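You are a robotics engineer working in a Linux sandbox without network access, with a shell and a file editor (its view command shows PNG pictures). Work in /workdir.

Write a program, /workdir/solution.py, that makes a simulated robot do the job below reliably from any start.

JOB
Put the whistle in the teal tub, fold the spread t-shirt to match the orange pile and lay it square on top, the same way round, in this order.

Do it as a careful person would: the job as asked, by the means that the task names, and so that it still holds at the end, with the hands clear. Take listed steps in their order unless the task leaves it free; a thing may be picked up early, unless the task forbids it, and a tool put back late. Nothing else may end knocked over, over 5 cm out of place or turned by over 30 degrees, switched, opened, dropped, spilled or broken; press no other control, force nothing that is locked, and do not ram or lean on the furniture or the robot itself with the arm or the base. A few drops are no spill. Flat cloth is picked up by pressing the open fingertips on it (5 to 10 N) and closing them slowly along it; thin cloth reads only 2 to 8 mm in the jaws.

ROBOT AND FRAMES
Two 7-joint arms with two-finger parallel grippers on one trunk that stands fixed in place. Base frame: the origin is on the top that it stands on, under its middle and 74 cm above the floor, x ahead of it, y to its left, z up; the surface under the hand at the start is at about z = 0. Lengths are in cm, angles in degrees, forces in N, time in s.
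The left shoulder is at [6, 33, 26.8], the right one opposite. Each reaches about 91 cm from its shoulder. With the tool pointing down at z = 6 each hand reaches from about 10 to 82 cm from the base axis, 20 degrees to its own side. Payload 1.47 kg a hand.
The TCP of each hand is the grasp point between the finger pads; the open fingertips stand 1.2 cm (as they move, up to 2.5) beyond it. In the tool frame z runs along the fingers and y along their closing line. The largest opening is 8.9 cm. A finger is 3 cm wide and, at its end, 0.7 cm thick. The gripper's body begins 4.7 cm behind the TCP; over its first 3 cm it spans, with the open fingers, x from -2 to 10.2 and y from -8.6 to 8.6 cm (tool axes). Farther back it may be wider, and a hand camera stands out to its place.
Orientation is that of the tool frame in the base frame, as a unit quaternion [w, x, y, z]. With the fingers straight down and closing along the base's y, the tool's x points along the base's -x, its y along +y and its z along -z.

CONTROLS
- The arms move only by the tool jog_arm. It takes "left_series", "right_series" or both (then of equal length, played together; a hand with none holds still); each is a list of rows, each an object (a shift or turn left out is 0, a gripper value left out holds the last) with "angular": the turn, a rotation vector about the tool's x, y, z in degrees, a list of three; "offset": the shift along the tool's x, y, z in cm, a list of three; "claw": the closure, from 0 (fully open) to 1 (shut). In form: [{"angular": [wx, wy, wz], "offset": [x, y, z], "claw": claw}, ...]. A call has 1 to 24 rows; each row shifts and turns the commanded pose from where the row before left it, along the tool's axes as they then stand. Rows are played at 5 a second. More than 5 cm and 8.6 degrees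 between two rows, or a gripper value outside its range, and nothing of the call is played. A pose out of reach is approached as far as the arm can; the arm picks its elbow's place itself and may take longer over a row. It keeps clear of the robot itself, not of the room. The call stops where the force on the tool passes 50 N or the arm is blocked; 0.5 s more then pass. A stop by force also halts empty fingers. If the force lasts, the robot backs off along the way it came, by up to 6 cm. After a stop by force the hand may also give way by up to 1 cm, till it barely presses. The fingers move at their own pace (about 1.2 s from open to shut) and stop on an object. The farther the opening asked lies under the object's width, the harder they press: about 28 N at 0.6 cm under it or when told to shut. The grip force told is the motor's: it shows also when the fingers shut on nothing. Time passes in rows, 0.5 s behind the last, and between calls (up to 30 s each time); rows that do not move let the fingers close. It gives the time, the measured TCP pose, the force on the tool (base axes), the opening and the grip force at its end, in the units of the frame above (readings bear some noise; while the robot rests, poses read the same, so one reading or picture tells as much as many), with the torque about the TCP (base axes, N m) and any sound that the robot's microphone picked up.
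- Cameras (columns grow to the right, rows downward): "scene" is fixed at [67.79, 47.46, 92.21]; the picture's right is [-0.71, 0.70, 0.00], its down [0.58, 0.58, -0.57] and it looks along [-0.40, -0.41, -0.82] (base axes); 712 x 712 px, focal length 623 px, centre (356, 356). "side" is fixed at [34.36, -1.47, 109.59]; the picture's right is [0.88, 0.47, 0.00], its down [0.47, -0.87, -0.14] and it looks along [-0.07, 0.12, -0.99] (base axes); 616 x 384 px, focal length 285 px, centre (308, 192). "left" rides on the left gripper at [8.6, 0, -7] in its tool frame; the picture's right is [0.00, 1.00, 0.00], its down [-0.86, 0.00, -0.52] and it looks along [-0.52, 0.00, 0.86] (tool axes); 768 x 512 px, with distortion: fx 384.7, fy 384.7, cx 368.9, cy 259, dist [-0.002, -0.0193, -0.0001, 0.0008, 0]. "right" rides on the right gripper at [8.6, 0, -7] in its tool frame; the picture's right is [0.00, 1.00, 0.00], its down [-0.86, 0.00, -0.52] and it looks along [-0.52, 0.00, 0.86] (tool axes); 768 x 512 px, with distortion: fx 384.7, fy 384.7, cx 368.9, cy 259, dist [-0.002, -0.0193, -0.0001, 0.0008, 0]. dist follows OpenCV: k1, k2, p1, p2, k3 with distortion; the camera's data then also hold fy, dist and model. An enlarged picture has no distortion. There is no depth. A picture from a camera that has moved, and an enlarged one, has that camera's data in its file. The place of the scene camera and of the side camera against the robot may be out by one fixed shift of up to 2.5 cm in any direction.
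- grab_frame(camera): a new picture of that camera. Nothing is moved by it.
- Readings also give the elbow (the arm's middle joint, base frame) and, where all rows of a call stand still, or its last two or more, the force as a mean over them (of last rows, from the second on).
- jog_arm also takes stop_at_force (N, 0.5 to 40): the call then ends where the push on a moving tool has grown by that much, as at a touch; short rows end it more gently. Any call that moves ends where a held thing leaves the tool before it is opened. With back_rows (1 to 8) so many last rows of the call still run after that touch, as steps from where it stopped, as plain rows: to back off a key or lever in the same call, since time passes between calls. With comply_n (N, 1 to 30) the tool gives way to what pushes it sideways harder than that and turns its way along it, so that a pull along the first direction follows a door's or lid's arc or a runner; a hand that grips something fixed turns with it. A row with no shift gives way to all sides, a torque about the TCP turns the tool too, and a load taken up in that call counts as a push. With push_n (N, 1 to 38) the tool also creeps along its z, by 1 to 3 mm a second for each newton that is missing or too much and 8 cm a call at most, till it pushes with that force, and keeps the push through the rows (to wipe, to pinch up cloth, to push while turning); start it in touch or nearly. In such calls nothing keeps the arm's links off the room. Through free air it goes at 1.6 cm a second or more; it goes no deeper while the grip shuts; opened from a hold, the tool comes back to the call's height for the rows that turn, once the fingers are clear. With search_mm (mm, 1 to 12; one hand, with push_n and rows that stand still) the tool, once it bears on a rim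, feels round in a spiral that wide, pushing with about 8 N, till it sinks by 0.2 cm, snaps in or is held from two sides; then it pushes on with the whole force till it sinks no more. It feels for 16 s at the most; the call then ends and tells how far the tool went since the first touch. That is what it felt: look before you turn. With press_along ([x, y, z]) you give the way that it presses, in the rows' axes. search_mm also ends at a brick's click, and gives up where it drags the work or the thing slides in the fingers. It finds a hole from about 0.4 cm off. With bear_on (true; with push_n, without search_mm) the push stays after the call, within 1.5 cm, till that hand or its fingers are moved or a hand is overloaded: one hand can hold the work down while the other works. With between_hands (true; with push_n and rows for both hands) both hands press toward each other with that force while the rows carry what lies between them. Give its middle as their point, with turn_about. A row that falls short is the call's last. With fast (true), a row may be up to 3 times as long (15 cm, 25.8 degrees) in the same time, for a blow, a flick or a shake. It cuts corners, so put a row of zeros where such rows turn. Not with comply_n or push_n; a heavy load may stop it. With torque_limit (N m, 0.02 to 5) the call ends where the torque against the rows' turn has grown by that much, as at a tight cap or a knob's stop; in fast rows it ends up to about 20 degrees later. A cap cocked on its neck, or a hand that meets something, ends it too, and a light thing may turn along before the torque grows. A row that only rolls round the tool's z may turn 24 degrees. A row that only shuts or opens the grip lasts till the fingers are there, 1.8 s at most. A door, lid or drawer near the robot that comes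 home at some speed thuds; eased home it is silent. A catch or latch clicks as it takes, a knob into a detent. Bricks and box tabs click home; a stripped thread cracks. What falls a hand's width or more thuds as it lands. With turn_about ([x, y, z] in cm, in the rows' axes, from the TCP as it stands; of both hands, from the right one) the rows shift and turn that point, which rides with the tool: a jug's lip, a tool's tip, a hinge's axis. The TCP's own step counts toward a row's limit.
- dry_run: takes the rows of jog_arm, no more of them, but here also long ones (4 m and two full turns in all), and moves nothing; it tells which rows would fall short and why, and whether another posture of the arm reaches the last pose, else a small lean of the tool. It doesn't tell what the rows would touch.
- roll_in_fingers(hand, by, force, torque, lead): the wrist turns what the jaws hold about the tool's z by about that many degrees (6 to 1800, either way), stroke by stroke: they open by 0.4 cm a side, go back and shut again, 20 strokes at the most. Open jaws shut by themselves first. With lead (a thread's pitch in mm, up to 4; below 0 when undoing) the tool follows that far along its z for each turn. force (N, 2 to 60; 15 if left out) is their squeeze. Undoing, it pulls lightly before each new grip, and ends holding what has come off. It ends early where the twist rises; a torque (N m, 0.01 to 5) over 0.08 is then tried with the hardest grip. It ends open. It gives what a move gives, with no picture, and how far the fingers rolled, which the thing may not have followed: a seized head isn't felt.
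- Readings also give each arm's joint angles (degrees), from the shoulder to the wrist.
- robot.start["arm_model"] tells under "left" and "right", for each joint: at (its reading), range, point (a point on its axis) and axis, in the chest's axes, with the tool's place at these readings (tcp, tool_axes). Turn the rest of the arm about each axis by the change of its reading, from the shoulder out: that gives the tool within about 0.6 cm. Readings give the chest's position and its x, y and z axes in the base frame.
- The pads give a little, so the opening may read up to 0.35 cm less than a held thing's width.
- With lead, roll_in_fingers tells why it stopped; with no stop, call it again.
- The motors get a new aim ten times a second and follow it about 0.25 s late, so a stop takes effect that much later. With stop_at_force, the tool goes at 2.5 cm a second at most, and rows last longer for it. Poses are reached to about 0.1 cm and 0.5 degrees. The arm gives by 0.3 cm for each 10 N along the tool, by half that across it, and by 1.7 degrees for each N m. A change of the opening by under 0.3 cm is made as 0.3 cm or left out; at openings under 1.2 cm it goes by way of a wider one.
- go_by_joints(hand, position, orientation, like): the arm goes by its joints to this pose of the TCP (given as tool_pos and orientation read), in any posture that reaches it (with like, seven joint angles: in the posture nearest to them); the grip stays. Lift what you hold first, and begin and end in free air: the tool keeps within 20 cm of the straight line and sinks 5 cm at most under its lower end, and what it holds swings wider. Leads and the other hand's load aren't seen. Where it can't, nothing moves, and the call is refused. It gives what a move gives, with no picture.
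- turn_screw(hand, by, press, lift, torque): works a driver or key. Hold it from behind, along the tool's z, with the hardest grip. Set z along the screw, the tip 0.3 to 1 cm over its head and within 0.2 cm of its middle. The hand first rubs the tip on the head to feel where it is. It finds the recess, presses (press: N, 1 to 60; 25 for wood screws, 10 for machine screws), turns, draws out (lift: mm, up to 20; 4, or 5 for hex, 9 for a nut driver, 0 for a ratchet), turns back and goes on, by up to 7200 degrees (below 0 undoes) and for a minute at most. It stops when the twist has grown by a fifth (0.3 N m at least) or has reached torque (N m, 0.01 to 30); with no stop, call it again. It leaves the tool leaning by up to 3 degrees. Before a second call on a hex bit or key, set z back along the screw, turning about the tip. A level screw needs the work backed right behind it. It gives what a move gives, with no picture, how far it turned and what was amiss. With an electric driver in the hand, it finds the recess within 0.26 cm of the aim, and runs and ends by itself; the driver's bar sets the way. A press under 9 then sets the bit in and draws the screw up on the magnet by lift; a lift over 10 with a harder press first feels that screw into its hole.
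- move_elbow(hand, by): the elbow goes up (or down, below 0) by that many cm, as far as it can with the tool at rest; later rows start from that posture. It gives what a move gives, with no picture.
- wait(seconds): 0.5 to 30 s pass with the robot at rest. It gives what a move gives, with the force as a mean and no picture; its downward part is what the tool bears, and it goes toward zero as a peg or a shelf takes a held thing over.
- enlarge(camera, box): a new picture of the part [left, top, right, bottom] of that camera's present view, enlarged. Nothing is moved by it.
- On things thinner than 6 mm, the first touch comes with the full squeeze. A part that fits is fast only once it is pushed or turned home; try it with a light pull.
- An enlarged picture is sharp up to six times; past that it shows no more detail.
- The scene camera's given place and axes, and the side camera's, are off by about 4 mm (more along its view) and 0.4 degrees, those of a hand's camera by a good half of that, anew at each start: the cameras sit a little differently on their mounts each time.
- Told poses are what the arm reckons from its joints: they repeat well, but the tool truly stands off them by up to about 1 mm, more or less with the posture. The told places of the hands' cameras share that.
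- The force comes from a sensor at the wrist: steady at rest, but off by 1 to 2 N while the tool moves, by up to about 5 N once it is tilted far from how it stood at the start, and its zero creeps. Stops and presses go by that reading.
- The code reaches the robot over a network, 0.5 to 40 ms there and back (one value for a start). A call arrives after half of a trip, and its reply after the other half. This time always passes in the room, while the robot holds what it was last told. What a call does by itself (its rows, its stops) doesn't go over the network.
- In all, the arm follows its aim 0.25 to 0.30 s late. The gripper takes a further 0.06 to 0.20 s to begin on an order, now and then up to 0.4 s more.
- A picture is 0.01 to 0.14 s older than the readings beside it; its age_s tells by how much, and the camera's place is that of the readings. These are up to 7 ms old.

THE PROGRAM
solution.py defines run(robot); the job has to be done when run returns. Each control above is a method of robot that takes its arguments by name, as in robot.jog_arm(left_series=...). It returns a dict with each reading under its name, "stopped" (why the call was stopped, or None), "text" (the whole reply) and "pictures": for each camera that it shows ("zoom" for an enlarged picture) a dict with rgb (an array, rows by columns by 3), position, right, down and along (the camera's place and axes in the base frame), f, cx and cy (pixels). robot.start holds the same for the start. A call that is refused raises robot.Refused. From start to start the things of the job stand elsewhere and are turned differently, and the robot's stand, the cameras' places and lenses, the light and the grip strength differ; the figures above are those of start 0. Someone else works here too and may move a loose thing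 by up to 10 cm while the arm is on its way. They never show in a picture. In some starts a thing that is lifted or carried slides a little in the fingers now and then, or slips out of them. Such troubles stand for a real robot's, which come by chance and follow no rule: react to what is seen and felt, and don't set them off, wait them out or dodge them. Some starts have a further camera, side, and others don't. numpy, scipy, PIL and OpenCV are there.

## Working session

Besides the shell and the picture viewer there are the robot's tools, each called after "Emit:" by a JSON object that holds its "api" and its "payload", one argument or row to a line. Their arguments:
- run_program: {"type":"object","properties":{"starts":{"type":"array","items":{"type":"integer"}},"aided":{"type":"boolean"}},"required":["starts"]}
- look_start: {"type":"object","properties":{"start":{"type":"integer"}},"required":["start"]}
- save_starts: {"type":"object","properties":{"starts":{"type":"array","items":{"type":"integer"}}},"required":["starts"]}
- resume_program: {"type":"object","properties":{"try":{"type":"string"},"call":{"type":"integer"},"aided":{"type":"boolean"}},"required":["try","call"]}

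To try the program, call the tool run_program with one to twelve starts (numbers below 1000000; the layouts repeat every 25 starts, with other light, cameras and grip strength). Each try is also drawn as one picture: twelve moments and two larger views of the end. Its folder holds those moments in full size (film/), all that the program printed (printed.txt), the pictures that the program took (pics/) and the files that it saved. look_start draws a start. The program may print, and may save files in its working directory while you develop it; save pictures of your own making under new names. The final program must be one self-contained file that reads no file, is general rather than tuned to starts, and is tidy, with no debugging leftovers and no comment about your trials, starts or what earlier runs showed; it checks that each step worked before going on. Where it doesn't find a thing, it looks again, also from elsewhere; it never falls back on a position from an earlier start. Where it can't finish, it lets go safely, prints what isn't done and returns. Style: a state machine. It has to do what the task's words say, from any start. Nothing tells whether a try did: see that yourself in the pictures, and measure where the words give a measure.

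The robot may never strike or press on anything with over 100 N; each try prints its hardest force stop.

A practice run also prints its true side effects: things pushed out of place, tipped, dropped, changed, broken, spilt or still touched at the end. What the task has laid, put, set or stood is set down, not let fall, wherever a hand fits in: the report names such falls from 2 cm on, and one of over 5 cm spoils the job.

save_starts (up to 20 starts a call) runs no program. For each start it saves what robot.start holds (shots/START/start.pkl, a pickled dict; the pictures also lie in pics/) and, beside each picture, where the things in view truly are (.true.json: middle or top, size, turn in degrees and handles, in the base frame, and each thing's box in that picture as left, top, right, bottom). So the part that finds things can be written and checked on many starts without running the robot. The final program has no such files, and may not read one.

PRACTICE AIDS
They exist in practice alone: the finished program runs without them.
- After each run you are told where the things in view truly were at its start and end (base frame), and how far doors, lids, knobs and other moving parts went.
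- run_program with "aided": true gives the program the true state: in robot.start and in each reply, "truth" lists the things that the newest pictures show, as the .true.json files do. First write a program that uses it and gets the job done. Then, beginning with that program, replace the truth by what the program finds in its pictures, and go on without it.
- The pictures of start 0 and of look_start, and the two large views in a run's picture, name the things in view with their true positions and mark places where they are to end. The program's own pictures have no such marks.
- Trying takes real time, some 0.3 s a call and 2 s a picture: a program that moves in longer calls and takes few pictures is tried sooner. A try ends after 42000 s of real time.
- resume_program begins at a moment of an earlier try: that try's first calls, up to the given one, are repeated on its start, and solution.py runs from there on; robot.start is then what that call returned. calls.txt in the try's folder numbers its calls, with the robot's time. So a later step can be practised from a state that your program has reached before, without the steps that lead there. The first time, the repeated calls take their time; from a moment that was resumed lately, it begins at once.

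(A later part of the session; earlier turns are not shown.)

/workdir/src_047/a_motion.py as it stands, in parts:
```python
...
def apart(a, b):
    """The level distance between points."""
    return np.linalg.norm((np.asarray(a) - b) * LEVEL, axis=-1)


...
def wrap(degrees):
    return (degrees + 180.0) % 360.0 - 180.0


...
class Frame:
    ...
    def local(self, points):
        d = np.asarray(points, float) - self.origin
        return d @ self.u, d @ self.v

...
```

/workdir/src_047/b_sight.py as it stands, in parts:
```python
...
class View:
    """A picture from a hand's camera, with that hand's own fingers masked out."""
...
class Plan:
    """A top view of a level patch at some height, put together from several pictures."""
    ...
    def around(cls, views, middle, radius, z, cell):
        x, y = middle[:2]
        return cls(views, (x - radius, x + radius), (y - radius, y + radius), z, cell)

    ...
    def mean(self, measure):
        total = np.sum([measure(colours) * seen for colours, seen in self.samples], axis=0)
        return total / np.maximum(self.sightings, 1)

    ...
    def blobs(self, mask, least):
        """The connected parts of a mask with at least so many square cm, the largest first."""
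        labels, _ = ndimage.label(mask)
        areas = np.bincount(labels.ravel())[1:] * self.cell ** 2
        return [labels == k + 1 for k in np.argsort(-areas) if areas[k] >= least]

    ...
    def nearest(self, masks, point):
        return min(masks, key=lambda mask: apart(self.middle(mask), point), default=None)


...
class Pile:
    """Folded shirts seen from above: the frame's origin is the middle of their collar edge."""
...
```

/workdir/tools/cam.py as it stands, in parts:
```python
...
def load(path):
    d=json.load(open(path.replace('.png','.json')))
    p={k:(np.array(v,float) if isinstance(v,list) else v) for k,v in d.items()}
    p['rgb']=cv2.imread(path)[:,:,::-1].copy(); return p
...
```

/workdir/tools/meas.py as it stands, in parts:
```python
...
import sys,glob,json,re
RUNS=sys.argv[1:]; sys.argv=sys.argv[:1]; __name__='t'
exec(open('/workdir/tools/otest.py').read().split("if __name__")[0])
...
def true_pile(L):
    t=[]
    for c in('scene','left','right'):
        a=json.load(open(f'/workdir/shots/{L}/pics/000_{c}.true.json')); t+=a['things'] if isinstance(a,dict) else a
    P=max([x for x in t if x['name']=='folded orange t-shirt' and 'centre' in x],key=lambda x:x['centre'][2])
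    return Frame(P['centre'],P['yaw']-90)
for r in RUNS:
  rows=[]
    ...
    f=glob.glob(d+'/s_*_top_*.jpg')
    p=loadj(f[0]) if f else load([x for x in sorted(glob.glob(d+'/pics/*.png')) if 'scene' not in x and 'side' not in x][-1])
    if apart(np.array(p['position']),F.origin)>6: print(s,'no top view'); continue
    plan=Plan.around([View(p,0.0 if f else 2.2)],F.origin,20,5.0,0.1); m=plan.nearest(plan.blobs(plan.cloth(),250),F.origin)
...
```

View /workdir/view/a.png

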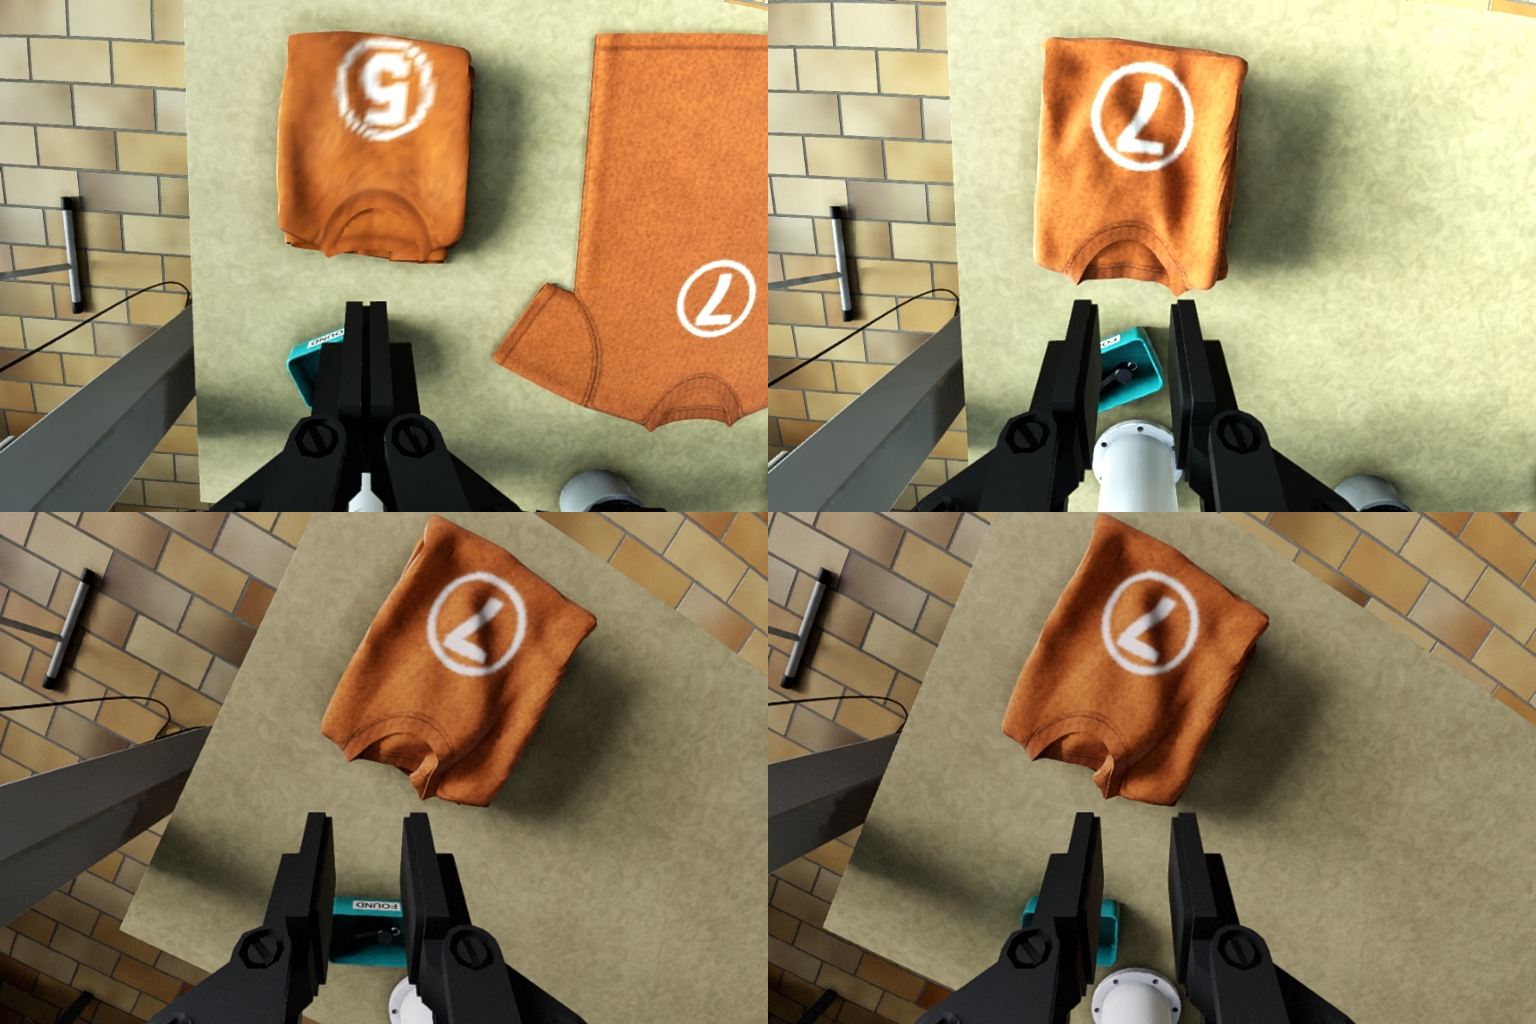

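```bash
cd /workdir; cat > tools/lenient.py <<'E'
import sys,glob,json
sys.argv=sys.argv[:1]; __name__='t'
exec(open('/workdir/tools/meas.py').read().split("for r in RUNS")[0].replace("RUNS=sys.argv[1:];",""))
d='/workdir/runs/048_start890'; F=true_pile(890%25)
p=load([x for x in sorted(glob.glob(d+'/pics/*.png')) if 'scene' not in x and 'side' not in x][-1])
plan=Plan.around([View(p,2.2)],F.origin,20,5.0,0.1); sc=plan.mean(orangeness)
print('level',np.median(sc[sc>0.15]))
for th in (0.06,0.09,0.12):
    m=plan.nearest(plan.blobs(ndimage.binary_fill_holes(ndimage.binary_opening(sc>th,iterations=2)),250),F.origin)
    u,v=F.local(plan.points[m]); sg=1 if F.v[1]*F.origin[1]>0 else -1; v=v*sg
    print(th,'width %.1f len %.1f in %.1f out %.1f near %.1f far %.1f'%(np.ptp(v),np.ptp(u),-v.min()-10.75,v.max()-10.75,-u.min()-12.2,u.max()-12.2))
rows=[]
for d in sorted(glob.glob('/workdir/runs/0[2-4]*_start*')):
    if int(d.split('/')[-1][:3])<22: continue
    s=int(d.split('start')[1].split('_')[0]); F=true_pile(s%25)
    fs=[x for x in sorted(glob.glob(d+'/pics/*.png')) if 'scene' not in x and 'side' not in x][4:7]
    try:
        ps=[load(f) for f in fs]
        k=[i for i,p in enumerate(ps) if apart(np.array(p['position']),F.origin)<4 and i>0]
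        if not k: continue
        P=Pile([View(ps[k[0]-1],0.0),View(ps[k[0]],0.0)],F.origin,F.u)
        rows.append((d.split('/')[-1],P.width,P.length,apart(P.middle,F.origin),abs(wrap(P.frame.degrees-F.degrees))))
    except Exception as e: print(d,repr(e))
a=np.array([r[1:] for r in rows]); print(len(a),'min',a.min(0).round(2),'max',a.max(0).round(2))
for r in rows:
    if abs(r[1]-np.median(a[:,0]))>0.6 or abs(r[2]-np.median(a[:,1]))>0.8 or r[3]>1: print(r)
E
timeout 560 python3 tools/lenient.py
```

```text
Traceback (most recent call last):
  File "/workdir/tools/lenient.py", line 3, in <module>
    exec(open('/workdir/tools/meas.py').read().split("for r in RUNS")[0].replace("RUNS=sys.argv[1:];",""))
    ~~~~^^^^^^^^^^^^^^^^^^^^^^^^^^^^^^^^^^^^^^^^^^^^^^^^^^^^^^^^^^^^^^^^^^^^^^^^^^^^^^^^^^^^^^^^^^^^^^^^^^
  File "<string>", line 3
    sys.argv=sys.argv[:1]; __name__='t'
IndentationError: unexpected indent
```

```bash
cd /workdir; sed -i 's/.replace("RUNS=sys.argv\[1:\];","")//' tools/lenient.py; timeout 560 python3 tools/lenient.py
```

```text
level 0.22207501530647278
0.06 width 21.0 len 25.4 in -0.4 out -0.1 near 1.1 far -0.1
0.09 width 20.8 len 25.3 in -0.4 out -0.3 near 1.1 far -0.2
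0.12 width 20.5 len 25.3 in -0.5 out -0.5 near 1.1 far -0.2
121 min [20.61 23.25  0.03  0.  ] max [21.49 24.18  0.67  0.57]
```

```bash
cd /workdir; for d in runs/047_* runs/048_*; do echo -n "${d#runs/}: "; ls $d/pics/*.png | xargs -n1 basename | grep -v '^000' | sed 's/_left.png/L/;s/_right.png/R/' | tr '\n' ' '; echo; done; cmp solution.py final_047.py && echo "solution.py is the tested build"
```

```text
047_start875: 005L 006R 008L 011L 013L 014R 020L 029L 037L 042L 043R 046R 062L 063R 065L 083L 084R 089L 101L 114L 116L 
047_start877: 005L 006R 008L 011L 013L 014R 020R 033R 039L 048L 055L 060L 061R 064R 080L 081R 084L 101L 102R 107L 119L 132L 134L 
047_start881: 005L 006R 008L 011L 013L 014R 018L 019R 025R 038R 044L 052L 059L 064L 065R 068L 082L 083R 085R 100L 101R 106L 119L 132L 134L 
047_start882: 005L 006R 008L 011L 013L 014R 020L 030L 037L 042L 043R 046R 063L 064R 066L 082L 083R 088L 099L 113L 115L 
047_start884: 005L 006R 008L 011L 013L 014R 020L 029L 036L 041L 042R 064L 070L 071R 091L 096L 097R 099R 116L 117R 119L 135L 136R 141L 153L 165L 167L 
047_start885: 005L 006R 009L 011L 013L 014R 020L 030L 038L 043L 044R 046L 064L 065R 068R 085L 086R 092L 103L 116L 119L 
047_start887: 005L 006R 008L 011L 013L 014R 018L 019R 025R 038R 044L 053L 063L 068L 069R 071R 087L 088R 090L 106L 107R 112L 122L 135L 137L 
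047_start918: 005L 006R 008L 011L 013L 014R 021L 029L 036L 041L 042R 045R 062L 063R 066L 081L 082R 087L 099L 112L 114L 
047_start920: 005L 006R 008L 011L 013L 014R 018L 019R 025L 034L 041L 046L 047R 050R 066L 067R 070L 086L 087R 092L 104L 117L 120L 
047_start922: 005L 006R 009L 011L 013L 014R 018L 019R 025R 037R 044L 052L 059L 064L 065R 068R 085L 086R 088L 104L 105R 110L 121L 134L 136L 
047_start924: 005L 006R 009L 011L 013L 014R 018L 019R 025R 037R 044L 052L 059L 064L 065R 067R 083L 084R 087L 104L 105R 110L 121L 134L 136L 
047_start941: 005L 006R 009R 011R 014L 015R 021R 030R 037R 042L 043R 057L 058R 060L 076L 077R 080R 096L 097R 102R 122R 136R 138R 
048_start876: 005L 006R 008L 011L 013L 014R 018L 019R 023L 024R 031L 039L 046L 051L 052R 055L 071L 072R 075R 091L 092R 097L 109L 122L 124L 
048_start878: 005L 006R 008L 011L 013L 014R 018L 019R 025R 038R 044L 052L 059L 064L 065R 068L 085L 086R 089R 104L 105R 110L 121L 134L 136L 
048_start879: 005L 006R 008L 011L 013L 014R 021L 029L 036L 041L 042R 061L 066L 067R 069R 086L 087R 089L 105L 106R 111L 121L 134L 136L 
048_start883: 005L 006R 008L 010L 013L 014R 018L 019R 023L 024R 030L 039L 047L 052L 053R 055L 071L 072R 074R 091L 092R 097L 109L 122L 124L 
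048_start886: 005L 006R 008L 011L 013L 014R 020L 029L 036L 041L 042R 044R 060L 061R 063L 079L 080R 085L 097L 110L 112L 
048_start888: 005L 006R 008L 011L 013L 014R 018L 019R 025R 038R 044L 052L 059L 064L 065R 068L 084L 085R 088R 104L 105R 110L 121L 134L 136L 
048_start889: 005L 006R 008L 011L 013L 014R 020L 029L 036L 041L 042R 045L 061L 062R 065R 082L 083R 088L 099L 112L 115L 
048_start890: 005L 006R 008L 011L 013L 014R 018L 019R 025R 038R 044L 052L 056L 063L 068L 069R 071L 086L 087R 090R 108L 109R 114L 126L 139L 141L 
048_start917: 005L 006R 008L 011L 013L 014R 020L 029L 036L 041L 042R 045R 060L 061R 064L 081L 082R 087L 099L 113L 115L 
048_start919: 005L 006R 008L 011L 013L 014R 018L 019R 025R 038R 044L 052L 059L 064L 065R 068L 084L 085R 088R 104L 105R 110L 127L 140L 142L 
048_start921: 005L 006R 009L 011L 013L 014R 020L 029L 036L 041L 042R 045R 062L 063R 066L 082L 083R 088L 099L 112L 115L 
048_start923: 005L 006R 009L 011L 013L 014R 018L 019R 025L 034L 041L 046L 047R 050R 067L 068R 071L 087L 088R 093L 104L 117L 119L 
solution.py is the tested build
```

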